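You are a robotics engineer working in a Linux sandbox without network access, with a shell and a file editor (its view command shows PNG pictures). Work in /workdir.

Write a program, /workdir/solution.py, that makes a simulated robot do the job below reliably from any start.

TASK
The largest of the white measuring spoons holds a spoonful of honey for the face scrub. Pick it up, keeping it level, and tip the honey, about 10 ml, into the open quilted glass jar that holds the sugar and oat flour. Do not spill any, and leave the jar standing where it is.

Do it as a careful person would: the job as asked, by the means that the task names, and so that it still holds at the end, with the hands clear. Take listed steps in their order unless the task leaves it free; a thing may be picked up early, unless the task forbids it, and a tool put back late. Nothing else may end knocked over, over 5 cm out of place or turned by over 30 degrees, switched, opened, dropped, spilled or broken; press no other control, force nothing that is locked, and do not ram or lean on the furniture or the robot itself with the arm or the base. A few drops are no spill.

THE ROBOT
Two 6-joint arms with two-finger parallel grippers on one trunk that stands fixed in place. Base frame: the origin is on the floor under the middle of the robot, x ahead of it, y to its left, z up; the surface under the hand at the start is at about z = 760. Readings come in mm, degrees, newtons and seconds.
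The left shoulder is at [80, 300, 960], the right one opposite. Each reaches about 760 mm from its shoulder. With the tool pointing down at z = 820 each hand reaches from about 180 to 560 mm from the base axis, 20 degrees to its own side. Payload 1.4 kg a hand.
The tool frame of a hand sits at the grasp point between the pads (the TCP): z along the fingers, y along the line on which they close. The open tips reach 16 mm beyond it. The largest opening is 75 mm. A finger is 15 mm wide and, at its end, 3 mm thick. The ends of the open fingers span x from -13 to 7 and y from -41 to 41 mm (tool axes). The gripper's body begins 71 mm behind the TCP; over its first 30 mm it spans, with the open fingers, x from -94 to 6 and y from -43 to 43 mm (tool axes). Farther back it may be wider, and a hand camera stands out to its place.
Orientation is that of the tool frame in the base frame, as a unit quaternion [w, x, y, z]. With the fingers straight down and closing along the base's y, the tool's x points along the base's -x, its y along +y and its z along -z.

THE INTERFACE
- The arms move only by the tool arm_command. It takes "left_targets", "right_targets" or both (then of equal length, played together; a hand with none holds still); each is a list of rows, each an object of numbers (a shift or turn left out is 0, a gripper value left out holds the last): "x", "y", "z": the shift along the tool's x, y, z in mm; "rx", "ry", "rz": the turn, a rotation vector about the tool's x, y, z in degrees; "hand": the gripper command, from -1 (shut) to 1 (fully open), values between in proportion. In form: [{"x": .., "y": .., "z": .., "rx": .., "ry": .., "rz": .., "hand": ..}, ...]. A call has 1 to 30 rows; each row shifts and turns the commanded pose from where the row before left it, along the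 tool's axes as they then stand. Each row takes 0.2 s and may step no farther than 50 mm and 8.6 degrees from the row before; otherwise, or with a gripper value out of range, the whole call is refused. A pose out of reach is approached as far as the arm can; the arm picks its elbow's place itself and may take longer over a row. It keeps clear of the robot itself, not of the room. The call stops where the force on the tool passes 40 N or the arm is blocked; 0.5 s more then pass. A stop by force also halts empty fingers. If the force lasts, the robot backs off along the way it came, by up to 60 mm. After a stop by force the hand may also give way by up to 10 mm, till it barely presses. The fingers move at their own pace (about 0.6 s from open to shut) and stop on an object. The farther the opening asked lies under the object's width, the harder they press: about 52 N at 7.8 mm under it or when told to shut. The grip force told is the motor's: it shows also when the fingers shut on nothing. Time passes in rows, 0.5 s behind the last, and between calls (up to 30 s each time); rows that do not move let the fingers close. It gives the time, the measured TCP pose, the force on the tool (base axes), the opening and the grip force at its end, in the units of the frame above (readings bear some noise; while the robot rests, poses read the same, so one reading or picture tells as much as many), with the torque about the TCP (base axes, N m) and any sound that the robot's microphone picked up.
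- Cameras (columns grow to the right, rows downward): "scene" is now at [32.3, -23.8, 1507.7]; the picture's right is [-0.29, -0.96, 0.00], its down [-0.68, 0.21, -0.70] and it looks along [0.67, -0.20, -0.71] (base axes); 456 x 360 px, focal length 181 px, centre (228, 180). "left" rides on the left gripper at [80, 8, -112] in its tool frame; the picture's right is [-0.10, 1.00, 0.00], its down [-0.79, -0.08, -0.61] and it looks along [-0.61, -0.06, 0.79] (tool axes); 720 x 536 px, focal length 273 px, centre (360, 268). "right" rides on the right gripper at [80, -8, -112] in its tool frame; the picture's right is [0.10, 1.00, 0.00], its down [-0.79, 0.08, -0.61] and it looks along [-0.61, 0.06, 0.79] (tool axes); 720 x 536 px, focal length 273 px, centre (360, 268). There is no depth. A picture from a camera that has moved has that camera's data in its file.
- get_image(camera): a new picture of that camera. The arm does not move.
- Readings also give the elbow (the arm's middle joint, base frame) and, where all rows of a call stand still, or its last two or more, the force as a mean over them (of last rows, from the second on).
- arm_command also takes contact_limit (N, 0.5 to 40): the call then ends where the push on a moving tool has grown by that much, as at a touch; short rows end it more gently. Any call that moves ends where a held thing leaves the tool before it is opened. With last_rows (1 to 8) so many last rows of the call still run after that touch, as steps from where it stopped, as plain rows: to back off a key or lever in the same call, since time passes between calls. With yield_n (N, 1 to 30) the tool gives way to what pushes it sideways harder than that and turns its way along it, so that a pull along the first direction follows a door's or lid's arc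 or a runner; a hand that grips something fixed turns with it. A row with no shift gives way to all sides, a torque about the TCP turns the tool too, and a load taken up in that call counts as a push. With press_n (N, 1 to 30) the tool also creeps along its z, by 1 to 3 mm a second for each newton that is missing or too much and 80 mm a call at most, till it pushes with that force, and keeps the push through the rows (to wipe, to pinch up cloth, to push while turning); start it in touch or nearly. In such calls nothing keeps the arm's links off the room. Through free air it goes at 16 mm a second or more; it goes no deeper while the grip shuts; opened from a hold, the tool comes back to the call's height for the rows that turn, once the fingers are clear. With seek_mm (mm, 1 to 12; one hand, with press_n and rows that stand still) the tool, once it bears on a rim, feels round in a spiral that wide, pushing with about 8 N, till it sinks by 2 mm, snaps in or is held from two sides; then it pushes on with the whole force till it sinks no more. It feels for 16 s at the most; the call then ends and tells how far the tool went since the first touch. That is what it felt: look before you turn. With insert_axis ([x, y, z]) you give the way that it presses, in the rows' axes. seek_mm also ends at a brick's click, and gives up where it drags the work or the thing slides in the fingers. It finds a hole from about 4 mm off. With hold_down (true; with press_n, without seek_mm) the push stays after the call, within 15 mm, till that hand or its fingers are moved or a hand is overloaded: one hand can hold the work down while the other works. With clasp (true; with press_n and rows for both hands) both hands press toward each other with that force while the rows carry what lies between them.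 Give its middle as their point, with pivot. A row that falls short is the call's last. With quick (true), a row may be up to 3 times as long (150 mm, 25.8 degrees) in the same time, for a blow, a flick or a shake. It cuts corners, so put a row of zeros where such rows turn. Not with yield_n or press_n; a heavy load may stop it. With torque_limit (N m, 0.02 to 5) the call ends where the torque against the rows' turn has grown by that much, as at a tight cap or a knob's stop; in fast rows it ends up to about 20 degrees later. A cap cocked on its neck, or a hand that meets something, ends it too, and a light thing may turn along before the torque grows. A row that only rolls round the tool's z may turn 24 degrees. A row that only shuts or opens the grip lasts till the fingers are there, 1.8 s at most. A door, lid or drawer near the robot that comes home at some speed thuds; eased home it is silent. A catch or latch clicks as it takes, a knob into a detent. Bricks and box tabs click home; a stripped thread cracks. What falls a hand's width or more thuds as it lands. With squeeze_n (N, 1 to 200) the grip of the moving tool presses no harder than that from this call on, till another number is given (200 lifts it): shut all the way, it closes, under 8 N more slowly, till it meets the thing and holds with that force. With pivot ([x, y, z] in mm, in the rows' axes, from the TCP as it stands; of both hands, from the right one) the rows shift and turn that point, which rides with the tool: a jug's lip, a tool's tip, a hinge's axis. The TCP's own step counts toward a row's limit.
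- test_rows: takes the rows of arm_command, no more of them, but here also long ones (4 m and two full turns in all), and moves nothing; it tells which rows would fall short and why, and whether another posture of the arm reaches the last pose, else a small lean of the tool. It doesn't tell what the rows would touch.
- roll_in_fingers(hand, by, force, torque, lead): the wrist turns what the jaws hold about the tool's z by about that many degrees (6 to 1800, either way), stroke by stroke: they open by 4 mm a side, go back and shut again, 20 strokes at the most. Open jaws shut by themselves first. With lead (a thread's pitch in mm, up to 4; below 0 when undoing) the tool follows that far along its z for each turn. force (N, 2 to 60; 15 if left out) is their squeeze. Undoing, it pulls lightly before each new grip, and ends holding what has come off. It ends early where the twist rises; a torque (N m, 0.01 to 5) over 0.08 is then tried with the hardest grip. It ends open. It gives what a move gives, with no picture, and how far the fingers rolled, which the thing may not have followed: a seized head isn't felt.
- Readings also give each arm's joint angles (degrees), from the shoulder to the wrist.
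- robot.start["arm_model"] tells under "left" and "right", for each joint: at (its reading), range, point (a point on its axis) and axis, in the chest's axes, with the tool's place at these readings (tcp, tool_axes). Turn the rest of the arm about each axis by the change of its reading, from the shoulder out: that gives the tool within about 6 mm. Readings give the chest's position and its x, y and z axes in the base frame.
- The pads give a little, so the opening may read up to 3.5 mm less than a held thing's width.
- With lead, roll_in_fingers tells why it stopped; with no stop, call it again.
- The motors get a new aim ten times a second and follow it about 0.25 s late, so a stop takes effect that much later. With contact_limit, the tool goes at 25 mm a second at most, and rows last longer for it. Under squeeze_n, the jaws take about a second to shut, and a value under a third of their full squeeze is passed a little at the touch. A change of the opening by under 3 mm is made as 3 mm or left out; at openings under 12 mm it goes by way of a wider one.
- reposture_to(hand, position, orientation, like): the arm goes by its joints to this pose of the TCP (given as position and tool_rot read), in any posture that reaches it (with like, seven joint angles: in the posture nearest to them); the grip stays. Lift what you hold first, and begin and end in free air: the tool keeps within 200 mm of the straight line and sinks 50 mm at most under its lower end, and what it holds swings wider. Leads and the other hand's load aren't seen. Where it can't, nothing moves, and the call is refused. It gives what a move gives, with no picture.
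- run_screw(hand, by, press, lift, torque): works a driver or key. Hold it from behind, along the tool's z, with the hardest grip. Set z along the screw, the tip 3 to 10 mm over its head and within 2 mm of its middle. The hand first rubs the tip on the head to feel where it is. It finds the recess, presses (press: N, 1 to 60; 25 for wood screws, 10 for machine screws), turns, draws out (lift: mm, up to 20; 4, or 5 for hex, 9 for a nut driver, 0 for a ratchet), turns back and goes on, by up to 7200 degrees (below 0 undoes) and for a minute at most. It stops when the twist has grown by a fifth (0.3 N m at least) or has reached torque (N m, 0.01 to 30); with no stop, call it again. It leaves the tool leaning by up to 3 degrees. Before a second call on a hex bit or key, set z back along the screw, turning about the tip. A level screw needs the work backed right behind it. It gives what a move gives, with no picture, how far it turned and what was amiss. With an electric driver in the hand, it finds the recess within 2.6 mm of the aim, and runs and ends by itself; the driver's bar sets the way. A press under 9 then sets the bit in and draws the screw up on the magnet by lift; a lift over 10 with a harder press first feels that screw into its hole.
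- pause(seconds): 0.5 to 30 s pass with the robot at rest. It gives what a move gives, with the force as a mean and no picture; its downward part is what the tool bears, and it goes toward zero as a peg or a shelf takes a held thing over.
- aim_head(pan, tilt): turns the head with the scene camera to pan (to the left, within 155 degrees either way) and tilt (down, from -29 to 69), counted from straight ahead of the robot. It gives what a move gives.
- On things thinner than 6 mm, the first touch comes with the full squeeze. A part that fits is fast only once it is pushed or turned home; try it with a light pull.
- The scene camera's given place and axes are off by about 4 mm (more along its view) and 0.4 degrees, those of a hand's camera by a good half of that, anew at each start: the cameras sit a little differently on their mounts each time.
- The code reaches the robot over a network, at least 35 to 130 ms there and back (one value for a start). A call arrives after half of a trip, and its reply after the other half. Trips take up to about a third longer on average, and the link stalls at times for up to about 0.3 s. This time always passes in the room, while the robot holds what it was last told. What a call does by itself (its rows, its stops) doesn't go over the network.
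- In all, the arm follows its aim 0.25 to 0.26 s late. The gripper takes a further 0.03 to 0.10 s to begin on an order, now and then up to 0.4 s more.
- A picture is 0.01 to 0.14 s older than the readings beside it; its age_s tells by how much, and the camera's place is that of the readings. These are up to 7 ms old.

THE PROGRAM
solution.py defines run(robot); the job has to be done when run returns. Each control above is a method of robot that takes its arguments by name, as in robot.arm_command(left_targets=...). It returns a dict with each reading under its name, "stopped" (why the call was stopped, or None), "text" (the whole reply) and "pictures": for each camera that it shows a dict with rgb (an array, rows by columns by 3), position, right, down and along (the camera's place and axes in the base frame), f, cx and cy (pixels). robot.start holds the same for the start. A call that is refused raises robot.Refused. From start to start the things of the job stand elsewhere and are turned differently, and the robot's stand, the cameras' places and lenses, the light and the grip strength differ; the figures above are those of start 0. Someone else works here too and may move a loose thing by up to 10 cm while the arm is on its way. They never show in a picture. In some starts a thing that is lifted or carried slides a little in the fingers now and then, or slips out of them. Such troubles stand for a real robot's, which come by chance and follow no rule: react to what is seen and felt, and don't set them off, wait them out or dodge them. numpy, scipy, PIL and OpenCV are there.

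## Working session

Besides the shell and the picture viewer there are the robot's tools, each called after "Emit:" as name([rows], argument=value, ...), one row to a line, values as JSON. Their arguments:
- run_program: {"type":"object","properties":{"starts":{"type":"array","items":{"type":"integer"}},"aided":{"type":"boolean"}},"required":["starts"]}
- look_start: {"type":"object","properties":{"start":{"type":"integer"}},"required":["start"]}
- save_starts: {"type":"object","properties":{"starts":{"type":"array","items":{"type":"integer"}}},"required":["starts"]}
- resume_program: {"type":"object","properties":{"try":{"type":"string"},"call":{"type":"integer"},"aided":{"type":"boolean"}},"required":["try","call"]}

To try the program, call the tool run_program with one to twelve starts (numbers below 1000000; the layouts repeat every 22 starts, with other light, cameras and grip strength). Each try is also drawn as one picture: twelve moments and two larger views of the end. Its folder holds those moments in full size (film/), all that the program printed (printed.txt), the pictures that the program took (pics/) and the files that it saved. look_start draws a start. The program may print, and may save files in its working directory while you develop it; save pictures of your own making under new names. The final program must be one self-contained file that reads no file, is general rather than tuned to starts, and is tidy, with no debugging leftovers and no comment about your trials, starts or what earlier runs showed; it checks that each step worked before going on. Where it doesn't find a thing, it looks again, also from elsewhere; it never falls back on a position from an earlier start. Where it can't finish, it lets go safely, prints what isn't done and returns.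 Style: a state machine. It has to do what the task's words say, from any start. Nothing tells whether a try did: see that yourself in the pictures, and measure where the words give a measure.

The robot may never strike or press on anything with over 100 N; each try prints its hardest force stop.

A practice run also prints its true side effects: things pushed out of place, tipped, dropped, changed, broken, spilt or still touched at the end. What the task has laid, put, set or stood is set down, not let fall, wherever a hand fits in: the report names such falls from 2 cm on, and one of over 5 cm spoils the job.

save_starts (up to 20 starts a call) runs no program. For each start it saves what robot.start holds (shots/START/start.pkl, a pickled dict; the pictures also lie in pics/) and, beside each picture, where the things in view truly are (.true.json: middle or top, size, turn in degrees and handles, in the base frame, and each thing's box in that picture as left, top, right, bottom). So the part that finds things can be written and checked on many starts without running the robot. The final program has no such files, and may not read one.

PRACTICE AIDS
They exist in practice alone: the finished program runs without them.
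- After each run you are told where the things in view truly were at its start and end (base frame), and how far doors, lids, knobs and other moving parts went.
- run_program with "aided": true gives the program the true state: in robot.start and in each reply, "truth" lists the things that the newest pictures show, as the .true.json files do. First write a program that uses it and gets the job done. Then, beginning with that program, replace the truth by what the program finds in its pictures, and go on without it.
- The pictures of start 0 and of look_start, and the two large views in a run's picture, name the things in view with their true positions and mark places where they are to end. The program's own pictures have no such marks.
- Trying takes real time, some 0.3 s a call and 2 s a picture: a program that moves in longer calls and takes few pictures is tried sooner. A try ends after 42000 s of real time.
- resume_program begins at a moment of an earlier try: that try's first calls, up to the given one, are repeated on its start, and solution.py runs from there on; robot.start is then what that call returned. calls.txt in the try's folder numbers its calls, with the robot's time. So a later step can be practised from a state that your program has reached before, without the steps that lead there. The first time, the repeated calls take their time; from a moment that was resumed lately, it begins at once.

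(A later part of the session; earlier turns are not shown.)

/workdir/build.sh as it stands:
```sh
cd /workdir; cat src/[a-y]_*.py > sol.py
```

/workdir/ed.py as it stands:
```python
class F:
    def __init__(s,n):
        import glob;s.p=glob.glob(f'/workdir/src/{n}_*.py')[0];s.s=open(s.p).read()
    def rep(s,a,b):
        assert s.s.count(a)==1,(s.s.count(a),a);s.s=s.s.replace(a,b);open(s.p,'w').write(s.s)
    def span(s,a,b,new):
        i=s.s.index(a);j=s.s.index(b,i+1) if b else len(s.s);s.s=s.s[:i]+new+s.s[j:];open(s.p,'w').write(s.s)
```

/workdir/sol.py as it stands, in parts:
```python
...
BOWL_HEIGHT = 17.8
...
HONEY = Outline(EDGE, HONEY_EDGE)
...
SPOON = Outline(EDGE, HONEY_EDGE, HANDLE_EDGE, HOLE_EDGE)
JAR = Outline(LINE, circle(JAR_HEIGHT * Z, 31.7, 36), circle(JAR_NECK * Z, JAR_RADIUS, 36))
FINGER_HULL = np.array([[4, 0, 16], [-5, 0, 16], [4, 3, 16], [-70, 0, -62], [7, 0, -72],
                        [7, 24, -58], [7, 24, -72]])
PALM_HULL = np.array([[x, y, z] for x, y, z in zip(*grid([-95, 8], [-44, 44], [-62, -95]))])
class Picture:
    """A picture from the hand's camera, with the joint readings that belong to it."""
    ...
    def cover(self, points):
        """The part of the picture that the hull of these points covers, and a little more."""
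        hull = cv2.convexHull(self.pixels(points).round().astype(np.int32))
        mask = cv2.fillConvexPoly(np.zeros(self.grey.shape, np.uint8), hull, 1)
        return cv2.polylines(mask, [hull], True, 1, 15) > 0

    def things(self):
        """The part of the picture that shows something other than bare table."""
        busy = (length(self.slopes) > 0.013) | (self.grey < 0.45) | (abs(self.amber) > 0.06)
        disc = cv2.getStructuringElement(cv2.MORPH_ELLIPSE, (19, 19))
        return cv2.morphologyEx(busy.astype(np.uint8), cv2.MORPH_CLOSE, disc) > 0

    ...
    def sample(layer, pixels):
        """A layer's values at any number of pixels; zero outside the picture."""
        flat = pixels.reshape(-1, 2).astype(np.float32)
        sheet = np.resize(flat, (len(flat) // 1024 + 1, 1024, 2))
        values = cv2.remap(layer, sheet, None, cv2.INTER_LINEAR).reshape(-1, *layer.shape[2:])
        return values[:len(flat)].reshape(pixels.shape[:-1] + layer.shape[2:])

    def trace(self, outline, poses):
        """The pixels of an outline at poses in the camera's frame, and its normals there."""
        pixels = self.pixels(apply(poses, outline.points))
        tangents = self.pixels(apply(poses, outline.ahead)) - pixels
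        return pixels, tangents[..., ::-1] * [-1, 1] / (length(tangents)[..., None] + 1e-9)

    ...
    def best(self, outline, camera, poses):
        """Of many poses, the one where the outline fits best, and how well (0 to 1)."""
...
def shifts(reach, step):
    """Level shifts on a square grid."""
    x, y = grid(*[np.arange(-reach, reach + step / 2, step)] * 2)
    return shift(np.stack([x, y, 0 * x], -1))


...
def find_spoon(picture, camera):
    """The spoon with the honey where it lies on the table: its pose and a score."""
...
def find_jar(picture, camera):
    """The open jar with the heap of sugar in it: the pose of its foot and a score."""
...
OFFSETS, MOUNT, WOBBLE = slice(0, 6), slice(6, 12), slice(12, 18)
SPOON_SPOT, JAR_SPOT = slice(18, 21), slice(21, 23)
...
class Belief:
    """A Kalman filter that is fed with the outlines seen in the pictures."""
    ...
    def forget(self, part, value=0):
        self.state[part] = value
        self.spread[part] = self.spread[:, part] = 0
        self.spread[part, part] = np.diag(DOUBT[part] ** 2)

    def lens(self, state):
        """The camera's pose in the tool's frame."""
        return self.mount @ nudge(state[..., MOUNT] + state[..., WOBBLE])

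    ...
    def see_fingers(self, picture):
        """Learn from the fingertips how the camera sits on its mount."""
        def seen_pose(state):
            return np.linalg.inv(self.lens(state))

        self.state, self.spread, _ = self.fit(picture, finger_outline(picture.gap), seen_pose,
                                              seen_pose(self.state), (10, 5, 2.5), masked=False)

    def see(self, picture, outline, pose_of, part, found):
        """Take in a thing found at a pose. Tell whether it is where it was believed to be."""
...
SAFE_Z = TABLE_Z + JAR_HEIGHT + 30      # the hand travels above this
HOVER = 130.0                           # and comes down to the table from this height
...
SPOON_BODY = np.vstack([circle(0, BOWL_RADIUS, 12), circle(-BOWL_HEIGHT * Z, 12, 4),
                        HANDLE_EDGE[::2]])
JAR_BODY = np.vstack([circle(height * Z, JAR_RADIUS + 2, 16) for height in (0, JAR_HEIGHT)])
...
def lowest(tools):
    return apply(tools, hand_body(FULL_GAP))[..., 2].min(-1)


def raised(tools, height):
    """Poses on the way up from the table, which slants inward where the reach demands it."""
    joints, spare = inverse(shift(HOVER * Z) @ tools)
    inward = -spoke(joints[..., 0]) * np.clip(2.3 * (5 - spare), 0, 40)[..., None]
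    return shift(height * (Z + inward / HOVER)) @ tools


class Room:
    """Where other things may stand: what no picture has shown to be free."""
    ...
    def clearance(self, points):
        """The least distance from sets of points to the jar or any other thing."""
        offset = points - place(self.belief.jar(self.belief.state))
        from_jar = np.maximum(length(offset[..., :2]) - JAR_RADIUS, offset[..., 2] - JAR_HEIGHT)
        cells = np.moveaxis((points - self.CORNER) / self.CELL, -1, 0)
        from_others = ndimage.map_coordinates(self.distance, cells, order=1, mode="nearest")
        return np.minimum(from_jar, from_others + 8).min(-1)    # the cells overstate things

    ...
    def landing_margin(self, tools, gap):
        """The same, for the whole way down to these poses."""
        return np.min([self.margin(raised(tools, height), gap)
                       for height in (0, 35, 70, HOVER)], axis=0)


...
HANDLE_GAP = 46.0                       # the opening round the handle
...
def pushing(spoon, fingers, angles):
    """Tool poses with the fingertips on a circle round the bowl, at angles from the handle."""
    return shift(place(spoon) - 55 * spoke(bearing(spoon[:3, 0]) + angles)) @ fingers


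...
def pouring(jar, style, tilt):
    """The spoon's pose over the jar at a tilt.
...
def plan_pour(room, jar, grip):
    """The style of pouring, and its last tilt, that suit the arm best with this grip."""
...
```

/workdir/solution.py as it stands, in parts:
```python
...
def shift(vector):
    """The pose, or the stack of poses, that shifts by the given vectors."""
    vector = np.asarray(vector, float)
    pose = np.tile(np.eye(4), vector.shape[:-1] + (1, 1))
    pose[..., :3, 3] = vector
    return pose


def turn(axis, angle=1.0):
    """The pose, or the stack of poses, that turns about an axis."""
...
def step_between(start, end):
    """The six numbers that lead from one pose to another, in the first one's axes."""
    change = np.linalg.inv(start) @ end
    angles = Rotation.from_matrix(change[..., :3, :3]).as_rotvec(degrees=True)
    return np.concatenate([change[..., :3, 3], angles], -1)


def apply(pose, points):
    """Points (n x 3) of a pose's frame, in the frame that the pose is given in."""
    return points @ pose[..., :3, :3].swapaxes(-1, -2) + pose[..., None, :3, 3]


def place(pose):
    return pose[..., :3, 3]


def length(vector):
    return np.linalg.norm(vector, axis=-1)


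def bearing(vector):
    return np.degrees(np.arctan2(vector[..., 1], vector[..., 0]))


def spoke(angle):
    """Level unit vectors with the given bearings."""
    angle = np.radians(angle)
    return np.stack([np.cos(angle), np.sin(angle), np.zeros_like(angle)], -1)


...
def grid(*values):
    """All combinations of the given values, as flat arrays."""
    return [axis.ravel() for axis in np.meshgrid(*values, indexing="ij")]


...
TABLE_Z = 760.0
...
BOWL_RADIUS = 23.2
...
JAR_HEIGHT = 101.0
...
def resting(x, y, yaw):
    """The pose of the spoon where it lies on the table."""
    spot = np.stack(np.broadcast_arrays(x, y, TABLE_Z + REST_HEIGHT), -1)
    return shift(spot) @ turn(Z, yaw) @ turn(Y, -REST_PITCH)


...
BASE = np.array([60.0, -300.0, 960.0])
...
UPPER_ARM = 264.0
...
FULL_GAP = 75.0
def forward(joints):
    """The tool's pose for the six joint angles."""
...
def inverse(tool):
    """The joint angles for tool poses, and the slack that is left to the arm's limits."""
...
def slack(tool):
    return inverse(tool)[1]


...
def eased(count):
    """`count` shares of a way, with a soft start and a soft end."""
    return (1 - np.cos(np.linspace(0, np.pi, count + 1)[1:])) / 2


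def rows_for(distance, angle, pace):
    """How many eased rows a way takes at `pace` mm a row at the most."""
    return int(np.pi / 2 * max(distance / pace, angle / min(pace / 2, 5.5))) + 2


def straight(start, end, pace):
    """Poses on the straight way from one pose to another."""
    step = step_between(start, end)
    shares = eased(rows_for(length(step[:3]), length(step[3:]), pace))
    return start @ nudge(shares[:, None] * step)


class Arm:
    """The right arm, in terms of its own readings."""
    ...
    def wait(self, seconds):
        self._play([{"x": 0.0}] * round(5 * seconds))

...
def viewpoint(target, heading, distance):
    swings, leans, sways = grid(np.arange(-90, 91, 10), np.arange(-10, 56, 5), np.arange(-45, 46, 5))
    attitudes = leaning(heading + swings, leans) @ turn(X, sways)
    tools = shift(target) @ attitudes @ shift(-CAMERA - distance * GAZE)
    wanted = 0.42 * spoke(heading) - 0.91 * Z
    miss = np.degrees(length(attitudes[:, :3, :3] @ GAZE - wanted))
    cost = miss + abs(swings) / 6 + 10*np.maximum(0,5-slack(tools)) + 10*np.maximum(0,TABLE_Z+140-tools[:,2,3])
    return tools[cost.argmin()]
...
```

```bash
cd /workdir && python3 - <<'EOF'
from ed import F
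F('a').rep("/ (2 * UPPER_ARM * forearm), -1, 1))","/ (2 * UPPER_ARM * forearm), -1, 0.975))")
f=F('e')
f.s+='''def plan_jar_look(spoon, grip, jar, turn_number):
    """Where to hold the level spoon so that the camera sees the jar past the handle."""
    swings, backs, sides, heights = grid(np.arange(-75, 76, 15), [-10, 25, 60], [-90, 90], [70, 100])
    yaws = bearing(place(jar) - BASE) + swings
    poses = jar @ turn(Z, yaws) @ shift(np.stack([-backs, sides, JAR_HEIGHT + heights], -1))
    steps = step_between(spoon, poses)
    cost = length(steps[:, :3]) / 4 + length(steps[:, 3:]) / 2 + abs(swings) / 3 + backs - heights
    cost += 100 * np.maximum(0, 5 - slack(poses @ grip))
    cost += 200 * (turn_number > 0) * (length(steps[:, 3:]) < 25)
    return poses[cost.argmin()]


def plan_put_down(room, near, grip):
    """The free place on the table for the spoon that is nearest to a given one."""
    x, y, angles = grid(*[np.arange(-180, 181, 20)] * 2, np.arange(-60, 61, 15))
    goals = resting(x + near[0, 3], y + near[1, 3], angles + bearing(near[:3, 0]))
    margins = np.minimum(room.landing_margin(goals @ grip, HANDLE_GAP),
                         room.clearance(apply(goals, SPOON_BODY)) - 15)
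    return goals[(np.hypot(x, y) + abs(angles) - 30 * np.minimum(margins, 1)).argmin()]


'''
f.rep("def plan_put_down","def plan_put_down")
EOF
cat > src/f_job.py <<'EOF'
# --------------------------------------------------------------------------
# The job, as a state machine
# --------------------------------------------------------------------------
class Failure(Exception):
    """The job cannot be finished."""


def camera_pose(shot):
    axes = np.stack([shot["right"], shot["down"], shot["along"]], -1)
    return shift(shot["position"]) @ turn(Rotation.from_matrix(axes).as_rotvec(degrees=True))


class Job:
    """Each state is a method that does one step, checks it, and returns the next state."""

    def __init__(self, robot):
        self.robot = robot
        self.arm = Arm(robot)
        shot = robot.start["pictures"]["right"]
        self.belief = Belief(np.linalg.inv(forward(self.arm.joints)) @ camera_pose(shot))
        self.views = []             # pictures that tell where the table is free
        self.room = None
        self.plan = None            # what the next state is to carry out
        self.grip = None            # the tool's pose in the frame of the spoon it holds
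        self.spoon_sightings = self.jar_sightings = 0       # in a row, at the same place
        self.poured = False

    # ---- where things are ------------------------------------------------
    @property
    def tool(self):
        return forward(self.arm.joints + self.belief.state[OFFSETS])

    @property
    def spoon(self):
        return self.belief.spoon(self.belief.state)

    @property
    def jar(self):
        return self.belief.jar(self.belief.state)

    @property
    def held_spoon(self):
        return self.tool @ np.linalg.inv(self.grip)

    # ---- moving ----------------------------------------------------------
    def follow(self, tools):
        self.arm.follow(inverse(tools)[0] - self.belief.state[OFFSETS])

    def go(self, tool, pace):
        self.follow(straight(self.tool, tool, pace))

    def carry(self, spoon, pace):
        self.follow(straight(self.held_spoon, spoon, pace) @ self.grip)

    def settle(self, tool, tolerance=1.2):
        for _ in range(4):
            if length(place(tool) - place(self.tool)) < tolerance:
                return
            self.go(tool, 3)

    def swing(self, tool):
        """Go by the joints to a pose high over the table, keeping above the things."""
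        start, end = inverse(np.stack([self.tool, tool]))[0]
        way = forward(np.linspace(start, end, 11))
        steps = 10 * step_between(way[:-1], way[1:])
        count = rows_for(length(steps[:, :3]).max(), length(steps[:, 3:]).max(), 28)
        way = forward(start + eased(count)[:, None] * (end - start))
        floor = min(SAFE_Z, lowest(self.tool), lowest(tool))
        self.follow(shift(np.outer(np.maximum(floor - lowest(way), 0), Z)) @ way)

    def rise(self, pace=15):
        """Take the hand up above the things."""
        height = place(self.tool)[2] - (TABLE_Z + BOWL_HEIGHT)
        if height < HOVER - 5:
            self.go(raised(shift(-height * Z) @ self.tool, HOVER), pace)

    def land(self, tool_for, gap):
        """Bring the hand down to the spoon. Tell whether the things stayed where they were."""
        self.swing(raised(tool_for(self.spoon), HOVER))
        self.arm.fingers(gap)
        for height, pace in ((70, 12), (30, 8), (0, 4)):
            if not self.nothing_moved():
                return False
            self.go(raised(tool_for(self.spoon), height), pace)
        self.settle(tool_for(self.spoon))
        return self.nothing_moved()

    def let_go(self, gap):
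        self.arm.fingers(gap, squeeze=5)
        self.grip = None
        self.go(raised(self.tool, 25), 5)
        self.rise()

    # ---- looking ---------------------------------------------------------
    def take_picture(self):
        shot = self.robot.get_image(camera="right")["pictures"]["right"]
        joints = inverse(camera_pose(shot) @ np.linalg.inv(self.belief.mount))[0]
        picture = Picture(shot, joints, self.arm.gap)
        self.belief.forget(WOBBLE)
        to_camera = np.linalg.inv(self.belief.lens(self.belief.state))
        finger = FINGER_HULL + self.arm.gap / 2 * Y
        for part in (finger, finger * [1, -1, 1], PALM_HULL):
            picture.open[picture.cover(apply(to_camera, part))] = 0
        return picture

    def camera(self, picture):
        return self.belief.camera(picture, self.belief.state)

    def spot_spoon(self, picture):
        pose, score = find_spoon(picture, self.camera(picture))
        if score > 0.42:
            stayed = self.belief.see(picture, SPOON, Belief.spoon, SPOON_SPOT, pose)
            self.spoon_sightings = self.spoon_sightings * stayed + 1

    def spot_jar(self, picture):
        pose, score = find_jar(picture, self.camera(picture))
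        if score > 0.42:
            stayed = self.belief.see(picture, JAR, Belief.jar, JAR_SPOT, pose)
            self.jar_sightings = self.jar_sightings * stayed + 1

    def look_down_on(self, points, side, distance):
        """Look at some points from above and from one side, and take in all that shows."""
        self.swing(viewpoint(points, bearing(points.mean(0) - BASE) + side, distance))
        picture = self.take_picture()
        self.belief.see_fingers(picture)
        self.spot_spoon(picture)
        self.spot_jar(picture)
        verdict = np.where(picture.things(), picture.open, -picture.open)
        to_camera = np.linalg.inv(self.camera(picture))
        if self.spoon_sightings:
            verdict[picture.cover(apply(to_camera @ self.spoon, SPOON_BODY))] = -1
        if self.jar_sightings:
            verdict[picture.cover(apply(to_camera @ self.jar, JAR_BODY))] = 0
        self.views.append((picture, verdict))

    def nothing_moved(self):
        """Follow the spoon from close by, and tell whether it and the jar are still in place."""
        picture = self.take_picture()
        camera = self.camera(picture)
        bowl = picture.trace(HONEY, np.linalg.inv(camera) @ self.spoon)[0]
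        if picture.sample(picture.open, bowl).mean() > 0.6:
            nearby = shifts(5, 1)[:, None] @ self.spoon @ turn(Z, np.arange(-3, 3.1, 1))
            pose, score = picture.best(SPOON, camera, nearby)
            if score < 0.3 or not self.belief.see(picture, SPOON, Belief.spoon, SPOON_SPOT, pose):
                return False
        jar = self.jar
        self.spot_jar(picture)
        return length(place(self.jar) - place(jar)) < 8

    def both_things(self):
        return np.vstack([apply(self.spoon, SPOON_BODY), apply(self.jar, JAR_BODY)])

    # ---- the states ------------------------------------------------------
    def search(self):
        """Look over the table, part by part, until the spoon and the jar have been seen."""
        self.rise()
        self.arm.fingers(FULL_GAP)
        self.views = []
        self.spoon_sightings = self.jar_sightings = 0
        for reach, angle in ((520, 22), (680, 22), (400, 30), (560, 42), (560, 0)):
            spot = BASE * [1, 1, 0] + TABLE_Z * Z + reach * spoke(angle)
            self.look_down_on(spot[None], 0, 400)
            if self.spoon_sightings and self.jar_sightings:
                return self.survey
        raise Failure("the jar was not found" if self.spoon_sightings
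                      else "no spoon with honey was found")

    def survey(self):
        """See both things from three sides, which also shows the arm's own errors."""
        for side in (-90, 90, 0):
            self.look_down_on(self.both_things(), side, 320)
        return self.choose if min(self.spoon_sightings, self.jar_sightings) >= 2 else self.relocate

    def relocate(self):
        """Find both things afresh, near where they were last."""
        self.rise()
        self.arm.fingers(FULL_GAP)
        self.spoon_sightings = self.jar_sightings = 0
        self.belief.forget(SPOON_SPOT, self.belief.state[SPOON_SPOT])
        for side in (45, -20, -80, 90):
            self.look_down_on(self.both_things(), side, 320)
            if min(self.spoon_sightings, self.jar_sightings) >= 2:
                return self.choose
        return self.search

    def choose(self):
        """Take the handle if the hand can get at it; else bring the handle round first."""
        self.room = Room(self.views, self.belief)
        for planner, state in ((plan_pick, self.pick), (plan_turn, self.turn_handle),
                               (plan_fetch, self.fetch)):
            self.plan = planner(self.room, self.spoon)
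            if self.plan is not None:
                return state
        raise Failure("the hand cannot get at the spoon")

    def turn_handle(self):
        """Swing the handle round with the fingertips, while the bowl stays on the table."""
        fingers, begin, end = self.plan
        if self.land(lambda spoon: pushing(spoon, fingers, begin), 0):
            angles = np.linspace(begin, end, int(abs(end - begin) / 2.5) + 2)
            self.follow(pushing(self.spoon, fingers, angles))
            self.go(raised(pushing(self.spoon, fingers, end + begin / 6), 25), 5)
            self.belief.state[SPOON_SPOT] += (end - 0.6 * begin) * Z
        return self.relocate

    def fetch(self):
        """Pinch the bowl from outside and move the spoon just over the table."""
        grip, goal = self.plan
        if not self.land(lambda spoon: spoon @ grip, FULL_GAP):
            return self.relocate
        self.arm.fingers(0, squeeze=7)
        self.arm.fingers(0, squeeze=20)
        if abs(self.arm.gap - 2 * BOWL_RADIUS) < 4:
            self.grip = grip
            self.carry(shift(8 * Z) @ self.spoon, 3)
            self.carry(shift(8 * Z) @ goal, 8)
            self.carry(goal, 2)
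            self.settle(goal @ grip)
            self.belief.state[SPOON_SPOT] = *place(goal)[:2], bearing(goal[:3, 0])
        self.let_go(FULL_GAP)
        return self.relocate

    def pick(self):
        """Take the spoon by its handle."""
        grip = self.plan
        if not self.land(lambda spoon: spoon @ grip, HANDLE_GAP):
            return self.relocate
        self.arm.fingers(0, squeeze=7)
        self.arm.fingers(0, squeeze=45)
        if not 16 < self.arm.gap < 24:
            self.let_go(HANDLE_GAP)
            return self.relocate
        self.grip = grip
        return self.lift

    def lift(self):
        self.take_picture()
        self.go(raised(self.spoon @ self.grip, 15), 3)
        self.take_picture()
        self.go(raised(self.spoon @ self.grip, HOVER), 10)
        self.take_picture()
        return self.sight_jar

    def sight_jar(self):
        """Hold the spoon beside the jar and see where the jar stands now."""
        self.jar_sightings = 0
        for attempt in range(4):
            self.carry(plan_jar_look(self.held_spoon, self.grip, self.jar, attempt), 12)
            picture = self.take_picture()
            to_camera = np.linalg.inv(self.camera(picture))
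            picture.open[picture.cover(apply(to_camera @ self.held_spoon, SPOON_BODY))] = 0
            self.spot_jar(picture)
            if self.jar_sightings:
                return self.pour
        raise Failure("the jar was not found again")

    def pour(self):
        """Tip the spoon slowly over the middle of the jar, let it drain, and level it again."""
        plan = plan_pour(self.room, self.jar, self.grip)
        if plan is None:
            raise Failure("the arm cannot tip the spoon over the jar")
        style, last_tilt = plan
        self.carry(pouring(self.jar, style, 0), 10)
        self.settle(pouring(self.jar, style, 0) @ self.grip, 2)
        self.take_picture()
        for tilts in np.array_split(np.linspace(0, last_tilt, 72), 6):
            self.follow(pouring(self.jar, style, tilts) @ self.grip)
            self.take_picture()
        self.arm.wait(6)
        self.take_picture()
        self.follow(pouring(self.jar, style, last_tilt * (1 - eased(45))) @ self.grip)
        self.arm.wait(2)
        self.take_picture()
        self.poured = True
        return self.put_down

    def put_down(self):
        """Lay the spoon on the table and take the hand away."""
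        tool = plan_put_down(self.room, self.spoon, self.grip) @ self.grip
        self.carry(raised(tool, HOVER) @ np.linalg.inv(self.grip), 15)
        self.go(raised(tool, 15), 12)
        self.go(raised(tool, -1), 2)
        self.settle(raised(tool, -1), 2)
        self.let_go(HANDLE_GAP)
        self.arm.fingers(FULL_GAP)
        self.swing(viewpoint(self.both_things(), bearing(place(self.jar) - BASE), 320))
        self.take_picture()
        return None


def run(robot):
    job = Job(robot)
    state = job.search
    for _ in range(40):
        try:
            state = state()
        except (Blocked, Failure) as trouble:
            print("Not done:", repr(trouble))
            return
        if state is None:
            return
EOF
cat > src/z_dev.py <<'EOF'


# ---- DEV ----
import pickle, traceback
np.set_printoptions(suppress=True, precision=1, linewidth=200)
LOG = []; TR = {}; CUR = {'s': '', 'job': None, 't': 0}; OUT = []
def say(*a): OUT.append(' '.join(map(str, a)))
class Spy:
    def __init__(s, r): s.r = r; s.start = r.start; s.Refused = r.Refused; s.tr(r.start)
    def __getattr__(s, n): return getattr(s.r, n)
    def tr(s, r):
        for t in r.get('truth') or []:
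            o = TR.get(t['name'])
            if o and t['name'] not in ('lid', 'large measuring spoon') and length(np.subtract(o['centre'], t['centre'])) > 2: print('MOVED', CUR['s'], CUR['t'], t['name'], o['centre'], t['centre']); say('MOVED', t['name'])
            TR[t['name']] = t
    def arm_command(s, **k):
        r = s.r.arm_command(**k); CUR['t'] = r['time_s']; CUR['F'] = r['right_wrist_force']
        ex = [l for l in r['text'].split('\n') if not l.startswith(('time_s', 'left_', 'right_', 'chest', 'head', 'right joints', 'left joints'))]
        if ex: print('TEXT', CUR['s'], CUR['t'], ex); say('TEXT', ex)
        return r
    def get_image(s, **k):
        r = s.r.get_image(**k); s.tr(r); j = CUR['job']; sp = ([t for t in r.get('truth') or [] if t['name'] == 'large measuring spoon'] or [None])[0]
        LOG.append(dict(kind='pic', tag=CUR['s'], pic=r['pictures'][k['camera']], truth=list(TR.values()), joints=j.arm.joints, gap=j.arm.gap, state=j.belief.state.copy(), spread=j.belief.spread.copy(), mount=j.belief.mount, grip=j.grip))
        b = j.spoon if j.grip is None else j.held_spoon
        say('pic', len(LOG) - 1, CUR['t'], 'tcp', place(j.tool), 'gap', j.arm.gap, 'bel', apply(b, np.array([[-44.3, 0, -8.9]]))[0], '%.0f %.0f' % (bearing(b[:3, 0]), np.degrees(np.arccos(min(1, b[2, 2])))), 'true', sp and (sp['centre'], sp['yaw'], sp['tilt']))
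        return r
def _wrap(n):
    f = getattr(Job, n)
    def g(self):
        CUR['s'] = n; CUR['job'] = self; say('==', n, CUR['t']); CUR.setdefault('seq', []).append(n); return f(self)
    setattr(Job, n, g)
_names = list(Job.__dict__)
for _n in _names[_names.index('search'):]:
    if callable(Job.__dict__[_n]) and Job.__dict__[_n].__code__.co_argcount == 1: _wrap(_n)
def _spy(owner, n, fmt):
    f = owner[n] if isinstance(owner, dict) else getattr(owner, n)
    def g(*a, **k):
        r = f(*a, **k); OUT[-1] += ' ' + fmt(a, r); return r
    owner.__setitem__(n, g) if isinstance(owner, dict) else setattr(owner, n, g)
_spy(globals(), 'find_spoon', lambda a, r: 'S%.2f' % r[1]); _spy(globals(), 'find_jar', lambda a, r: 'J%.2f' % r[1])
_spy(Belief, 'fit', lambda a, r: '(%.1f)' % r[2]); _spy(globals(), 'plan_pour', lambda a, r: str(r))
_run = run
def run(robot):
    try: _run(Spy(robot))
    except Exception: traceback.print_exc(); print(traceback.format_exc()[-600:])
    print(*CUR.get('seq', [])); open('trace.txt', 'w').write('\n'.join(OUT) + '\n'); pickle.dump(LOG, open('log.pkl', 'wb'))
EOF
echo 'cat src/[a-z]_*.py > solution.py' >> build.sh; sh build.sh; python3 -c "import solution"
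```

```text
(no output)
```

Emit:
run_program(starts=[0,3], aided=true)

```text
start 0: the program ran to its end; ended at 140 s after 62 calls; force stops 0; side effects: none; picture: runs/009_start0/film.png
truly, at the start (base frame, mm): large measuring spoon middle [451.0, -85.0, 769.0], turned -10.0 degrees; quilted glass jar middle [561.0, 1.0, 811.0], turned -90.0 degrees; vanilla cap middle [510.0, 295.0, 858.0], turned -78.0 degrees; vanilla extract bottle middle [510.0, 295.0, 811.0], turned -78.0 degrees; mixing spatula middle [520.0, -225.0, 762.0], turned -12.0 degrees; small measuring spoon middle [541.0, -349.0, 765.0], turned -2.0 degrees; medium measuring spoon middle [559.0, -300.0, 766.0], turned 7.0 degrees; metal screw band middle [535.0, 199.0, 768.0], turned -60.0 degrees; flat metal lid middle [535.0, 198.0, 761.0], turned -76.0 degrees; lavender oil bottle middle [585.0, 365.0, 800.0], turned -80.0 degrees; honey bottle middle [566.0, 91.0, 788.0], turned -66.0 degrees; gift jar lid middle [505.0, 550.0, 811.0], turned -90.0 degrees; kitchen scale middle [525.0, -525.0, 769.0], turned -90.0 degrees; small gift jar middle [505.0, 550.0, 788.0], turned -90.0 degrees; kitchen scale tare button middle [439.0, -580.0, 779.0], slid to -0.0 (shut 0.0, open 2.0); brown sugar tub lid middle [735.0, 385.0, 832.0], turned -76.0 degrees
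truly, at the end (base frame, mm): large measuring spoon middle [452.0, -83.0, 769.0], turned -10.0 degrees; quilted glass jar middle [561.0, 1.0, 811.0], turned -90.0 degrees; vanilla cap middle [510.0, 295.0, 858.0], turned -78.0 degrees; vanilla extract bottle middle [510.0, 295.0, 811.0], turned -78.0 degrees; metal screw band middle [535.0, 199.0, 768.0], turned -60.0 degrees; flat metal lid middle [535.0, 198.0, 761.0], turned -76.0 degrees; lavender oil bottle middle [585.0, 365.0, 800.0], turned -80.0 degrees; mixing spatula middle [520.0, -225.0, 762.0], turned -12.0 degrees; honey bottle middle [566.0, 91.0, 788.0], turned -66.0 degrees; gift jar lid middle [505.0, 550.0, 811.0], turned -90.0 degrees; small gift jar middle [505.0, 550.0, 788.0], turned -90.0 degrees; medium measuring spoon middle [559.0, -300.0, 766.0], turned 7.0 degrees; honey cap middle [643.0, 125.0, 788.0], turned -66.0 degrees; honey flip lid middle [655.0, 130.0, 789.0], turned to 0.0 degrees (shut 0.0, open 165.0); small measuring spoon middle [541.0, -349.0, 765.0], turned -2.0 degrees; brown sugar tub lid middle [735.0, 385.0, 832.0], turned -76.0 degrees
truly, parts that move: kitchen scale tare button slides from 0 (shut) to 2 (open) mm: -0 at the start, -0 to -0 on the way, -0 at the end; honey flip lid turns from 0 (shut) to 165 (open) degrees: 0 at the start, 0 to 0 on the way, 0 at the end
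search survey choose pick lift sight_jar pour put_down

start 3: the program ran to its end; ended at 285 s after 128 calls; force stops 0; side effects: none; picture: runs/009_start3/film.png
truly, at the start (base frame, mm): large measuring spoon middle [635.0, -71.0, 769.0], turned -155.0 degrees; quilted glass jar middle [511.0, 1.0, 811.0], turned -90.0 degrees; vanilla cap middle [460.0, 295.0, 858.0], turned -78.0 degrees; vanilla extract bottle middle [460.0, 295.0, 811.0], turned -78.0 degrees; lid middle [535.0, 365.0, 834.0], turned -80.0 degrees; small measuring spoon middle [491.0, -349.0, 765.0], turned -2.0 degrees; mixing spatula middle [470.0, -225.0, 762.0], turned -12.0 degrees; medium measuring spoon middle [509.0, -300.0, 766.0], turned 7.0 degrees; lid middle [500.0, 435.0, 834.0], turned -105.0 degrees; lavender oil bottle middle [535.0, 365.0, 800.0], turned -80.0 degrees; metal screw band middle [485.0, 199.0, 768.0], turned -60.0 degrees; flat metal lid middle [485.0, 198.0, 761.0], turned -76.0 degrees; tea tree oil bottle middle [500.0, 435.0, 800.0], turned -105.0 degrees; honey bottle middle [516.0, 91.0, 788.0], turned -66.0 degrees; kitchen scale middle [475.0, -525.0, 769.0], turned -90.0 degrees; gift jar lid middle [455.0, 550.0, 811.0], turned -90.0 degrees
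truly, at the end (base frame, mm): large measuring spoon middle [310.0, -73.0, 769.0], turned -43.0 degrees; quilted glass jar middle [511.0, 1.0, 811.0], turned -90.0 degrees; vanilla cap middle [460.0, 295.0, 858.0], turned -78.0 degrees; vanilla extract bottle middle [460.0, 295.0, 811.0], turned -78.0 degrees; lid middle [535.0, 365.0, 834.0], turned -80.0 degrees; lid middle [500.0, 435.0, 834.0], turned -105.0 degrees; lavender oil bottle middle [535.0, 365.0, 800.0], turned -80.0 degrees; metal screw band middle [485.0, 199.0, 768.0], turned -60.0 degrees; flat metal lid middle [485.0, 198.0, 761.0], turned -76.0 degrees; tea tree oil bottle middle [500.0, 435.0, 800.0], turned -105.0 degrees; honey bottle middle [516.0, 91.0, 788.0], turned -66.0 degrees; gift jar lid middle [455.0, 550.0, 811.0], turned -90.0 degrees; small gift jar middle [455.0, 550.0, 788.0], turned -90.0 degrees; honey cap middle [593.0, 125.0, 788.0], turned -66.0 degrees; honey flip lid middle [605.0, 130.0, 789.0], turned to 0.0 degrees (shut 0.0, open 165.0); brown sugar tub lid middle [685.0, 385.0, 832.0], turned -76.0 degrees
truly, parts that move: honey flip lid turns from 0 (shut) to 165 (open) degrees: 0 at the start, 0 to 0 on the way, 0 at the end
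search survey choose turn_handle relocate choose turn_handle relocate choose fetch relocate choose pick lift sight_jar pour put_down
```

```bash
cd /workdir && cat runs/009_start0/trace.txt; sed -n 6,46p runs/009_start3/trace.txt
```

```text
== search 0
pic 0 5.8 tcp [ 444.6 -134.7 1026.7] gap 74.9 bel [-44.3   0.  768.9] 0 0 true ([451.0, -85.0, 769.0], -10.0, 0) (0.8) S0.97 (0.6) J0.69 (0.9)
== survey 5.8
pic 1 12.6 tcp [469.9 -32.3 990.9] gap 74.9 bel [450.4 -83.7 768.9] -12 0 true ([451.0, -85.0, 769.0], -10.0, 0) (0.3) S0.90 (0.7) J0.66 (1.1)
pic 2 26.5 tcp [ 493.3 -100.2  983.1] gap 74.9 bel [453.6 -85.8 768.9] -12 0 true ([451.0, -85.0, 769.0], -10.0, 0) (0.2) S0.93 (2.0) J0.63 (1.4)
pic 3 38.7 tcp [ 488.2 -114.6  976.9] gap 74.9 bel [453.7 -89.8 768.9] -10 0 true ([451.0, -85.0, 769.0], -10.0, 0) (0.3) S0.97 (2.5) J0.69 (2.2)
== choose 38.7
== pick 38.7
pic 4 44.9 tcp [445.7 -91.4 907.8] gap 46.1 bel [451.3 -92.  768.9] -11 0 true ([451.0, -85.0, 769.0], -10.0, 0) (3.9) J0.40
pic 5 47.6 tcp [444.1 -89.2 849.5] gap 46.1 bel [448.4 -90.1 768.9] -10 0 true ([451.0, -85.0, 769.0], -10.0, 0) (3.1) J0.23
pic 6 50.4 tcp [442.5 -86.6 807.8] gap 46.1 bel [446.8 -87.9 768.9] -11 0 true ([451.0, -85.0, 769.0], -10.0, 0) (1.7) J0.00
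pic 7 55.6 tcp [442.1 -86.  777.9] gap 45.8 bel [446.8 -87.  768.9] -11 0 true ([451.0, -85.0, 769.0], -10.0, 0) (1.9) J0.00
== lift 59.4
pic 8 59.4 tcp [443.4 -84.3 778.3] gap 19.4 bel [447.9 -85.2 768.9] -11 0 true ([452.0, -84.0, 769.0], -11.0, 0)
pic 9 61.8 tcp [442.2 -86.9 789. ] gap 19.4 bel [446.6 -87.8 779.6] -11 0 true ([450.0, -86.0, 779.0], -11.0, 1)
pic 10 66.5 tcp [441.6 -86.8 908.8] gap 19.4 bel [446.1 -87.6 899.5] -11 0 true ([449.0, -85.0, 899.0], -11.0, 0)
== sight_jar 66.5
pic 11 69.5 tcp [497.9 -78.9 961.5] gap 19.4 bel [502.3 -79.9 952.1] -14 0 true ([503.0, -74.0, 952.0], -13.0, 0) J0.62 (3.0)
== pour 69.5 (array([40. , 65.7,  0.2]), 112)
pic 12 75.8 tcp [543.3 -63.9 901.7] gap 19.4 bel [545.2 -59.9 892.3] 65 0 true ([547.0, -56.0, 892.0], 66.0, 2)
pic 13 78.8 tcp [545.1 -63.8 912.6] gap 19.4 bel [547.6 -62.3 902.7] 68 17 true ([550.0, -60.0, 902.0], 68.0, 18)
pic 14 81.9 tcp [547.8 -56.3 927.1] gap 19.4 bel [551.5 -57.7 917.5] 67 36 true ([554.0, -55.0, 917.0], 67.0, 37)
pic 15 84.9 tcp [547.1 -43.3 933.9] gap 19.4 bel [552.3 -47.  925.7] 61 55 true ([554.0, -44.0, 925.0], 60.0, 56)
pic 16 88.0 tcp [538.7 -33.1 938.6] gap 19.4 bel [545.2 -38.5 932.7] 49 74 true ([547.0, -35.0, 931.0], 47.0, 75)
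pic 17 91.0 tcp [531.1 -17.4 942.5] gap 19.4 bel [538.9 -23.6 939.5] 31 93 true ([541.0, -19.0, 938.0], 29.0, 94)
pic 18 94.0 tcp [519.   -6.3 936.3] gap 19.4 bel [527.4 -12.3 936.6] 14 112 true ([530.0, -8.0, 934.0], 12.0, 113)
pic 19 100.7 tcp [518.5  -6.4 935.5] gap 19.4 bel [526.9 -12.4 935.8] 14 112 true ([529.0, -8.0, 933.0], 12.0, 113)
pic 20 113.4 tcp [542.7 -63.6 900.8] gap 19.4 bel [544.5 -59.5 891.4] 66 0 true ([546.0, -56.0, 890.0], 66.0, 1)
== put_down 113.4
pic 21 140.2 tcp [ 485.6 -116.   980.2] gap 74.9 bel [446.9 -87.4 768.9] -11 0 true ([452.0, -83.0, 769.0], -10.0, 0)
pic 3 32.0 tcp [492.7 -59.8 976.6] gap 75.0 bel [632.6 -65.7 768.9] -155 0 true ([635.0, -71.0, 769.0], -155.0, 0) (0.5) S0.74 (1.7) J0.63 (1.5)
== choose 32.0
== turn_handle 32.0
pic 4 38.9 tcp [620.6 -39.9 910.6] gap 0.0 bel [632.3 -63.8 768.9] -155 0 true ([635.0, -71.0, 769.0], -155.0, 0) (1.0) J0.14
pic 5 41.7 tcp [617.9 -39.9 851.5] gap 0.0 bel [631.5 -63.6 768.9] -155 0 true ([635.0, -71.0, 769.0], -155.0, 0) (2.3) J0.17
pic 6 44.5 tcp [615.3 -39.9 805.3] gap 0.0 bel [629.9 -62.  768.9] -155 0 true ([635.0, -71.0, 769.0], -155.0, 0) (2.0) J0.13
pic 7 49.9 tcp [616.3 -38.9 777. ] gap 0.0 bel [629.5 -62.4 768.9] -155 0 true ([635.0, -71.0, 769.0], -155.0, 0) (1.6) J0.00
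== relocate 67.6
pic 8 75.7 tcp [497.8 -89.3 985. ] gap 75.0 bel [ 564.  -117.3  768.9] 55 0 true ([588.0, -164.0, 769.0], -173.0, 0) (0.5) S0.83 (0.8) J0.62 (0.8)
pic 9 78.7 tcp [478.1 -68.3 982.7] gap 75.0 bel [ 582.4 -155.2  768.9] -173 0 true ([588.0, -164.0, 769.0], -173.0, 0) (0.4) S0.71 (1.3) J0.64 (0.9)
== choose 78.7
== turn_handle 78.7
pic 10 84.9 tcp [ 582.5 -182.9  906.6] gap 0.0 bel [ 582.7 -155.5  768.9] -173 0 true ([588.0, -164.0, 769.0], -173.0, 0) (3.4) J0.25
pic 11 87.5 tcp [ 582.9 -185.5  847.6] gap 0.0 bel [ 582.2 -157.4  768.9] -173 0 true ([588.0, -164.0, 769.0], -173.0, 0) (3.2) J0.20
pic 12 90.0 tcp [ 582.  -185.1  806.5] gap 0.0 bel [ 582.4 -158.4  768.9] -173 0 true ([588.0, -164.0, 769.0], -173.0, 0) (2.9) J0.10
pic 13 96.5 tcp [ 583.4 -185.   777.3] gap 0.0 bel [ 582.  -158.3  768.9] -173 0 true ([588.0, -164.0, 769.0], -173.0, 0) (3.5) J0.03
== relocate 111.4
pic 14 118.4 tcp [ 493.5 -140.1  979.1] gap 74.7 bel [ 509.2 -130.3  768.9] -49 0 true ([502.0, -111.0, 769.0], -103.0, 0) (0.4) S0.95 (0.3) J0.54 (3.0)
pic 15 121.3 tcp [461.1 -68.2 987.6] gap 74.7 bel [ 497.  -104.9  768.9] -103 0 true ([502.0, -111.0, 769.0], -103.0, 0) (0.4) S0.89 (1.1) J0.69 (1.1)
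== choose 121.3
== fetch 121.3
pic 16 129.7 tcp [ 485.6 -152.8  914. ] gap 74.7 bel [ 496.8 -104.4  768.9] -103 0 true ([502.0, -111.0, 769.0], -103.0, 0) (1.0) J0.40
pic 17 132.6 tcp [ 485.5 -151.7  851.5] gap 74.7 bel [ 497.1 -104.5  768.9] -103 0 true ([502.0, -111.0, 769.0], -103.0, 0) (1.2) J0.28
pic 18 135.4 tcp [ 486.1 -153.1  810.9] gap 74.7 bel [ 497.1 -104.8  768.9] -103 0 true ([502.0, -111.0, 769.0], -103.0, 0) (1.9) J0.10
pic 19 138.7 tcp [ 486.8 -153.2  781.3] gap 74.7 bel [ 497.4 -105.2  768.9] -103 0 true ([502.0, -111.0, 769.0], -103.0, 0) (3.7) J0.08
== relocate 162.2
pic 20 166.2 tcp [370.2 -74.7 986.2] gap 74.4 bel [304.5 -67.4 768.9] -43 0 true ([311.0, -72.0, 769.0], -43.0, 0) (0.6) S0.95 (0.4) J0.60 (0.9)
pic 21 178.6 tcp [362.9 -96.6 976.3] gap 74.4 bel [305.  -64.6 768.9] -43 0 true ([311.0, -72.0, 769.0], -43.0, 0) (0.2) S0.98 (2.0) J0.62 (4.1)
== choose 178.6
== pick 178.6
pic 22 185.4 tcp [302.7 -62.8 909.1] gap 45.6 bel [305.8 -65.6 768.9] -43 0 true ([311.0, -72.0, 769.0], -43.0, 0) (3.0) J0.36
pic 23 188.1 tcp [301.6 -63.5 849.2] gap 45.6 bel [305.8 -66.4 768.9] -43 0 true ([311.0, -72.0, 769.0], -43.0, 0) (2.8) J0.26
pic 24 190.8 tcp [302.8 -64.5 808.5] gap 45.6 bel [305.7 -66.7 768.9] -43 0 true ([311.0, -72.0, 769.0], -43.0, 0) (4.2) J0.00
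pic 25 194.2 tcp [301.6 -63.6 777.8] gap 45.6 bel [306.  -66.7 768.9] -43 0 true ([311.0, -72.0, 769.0], -43.0, 0) (3.9) J0.00
== lift 198.6
pic 26 198.6 tcp [302.9 -63.6 777.8] gap 19.5 bel [306.3 -66.8 768.5] -42 0 true ([311.0, -72.0, 769.0], -42.0, 0)
pic 27 201.2 tcp [302.8 -63.7 792.9] gap 19.5 bel [306.1 -66.8 783.6] -43 0 true ([311.0, -72.0, 783.0], -43.0, 0)
pic 28 205.9 tcp [303.1 -64.  909.1] gap 19.5 bel [306.4 -67.1 899.8] -43 0 true ([311.0, -72.0, 900.0], -43.0, 0)
== sight_jar 205.9
pic 29 210.4 tcp [417.9 -34.4 962.1] gap 19.5 bel [421.2 -37.3 952.7] -41 0 true ([423.0, -42.0, 953.0], -40.0, 1) J0.58 (3.1)
== pour 210.4 (array([-30. ,   4.6,  -0.4]), 112)
```

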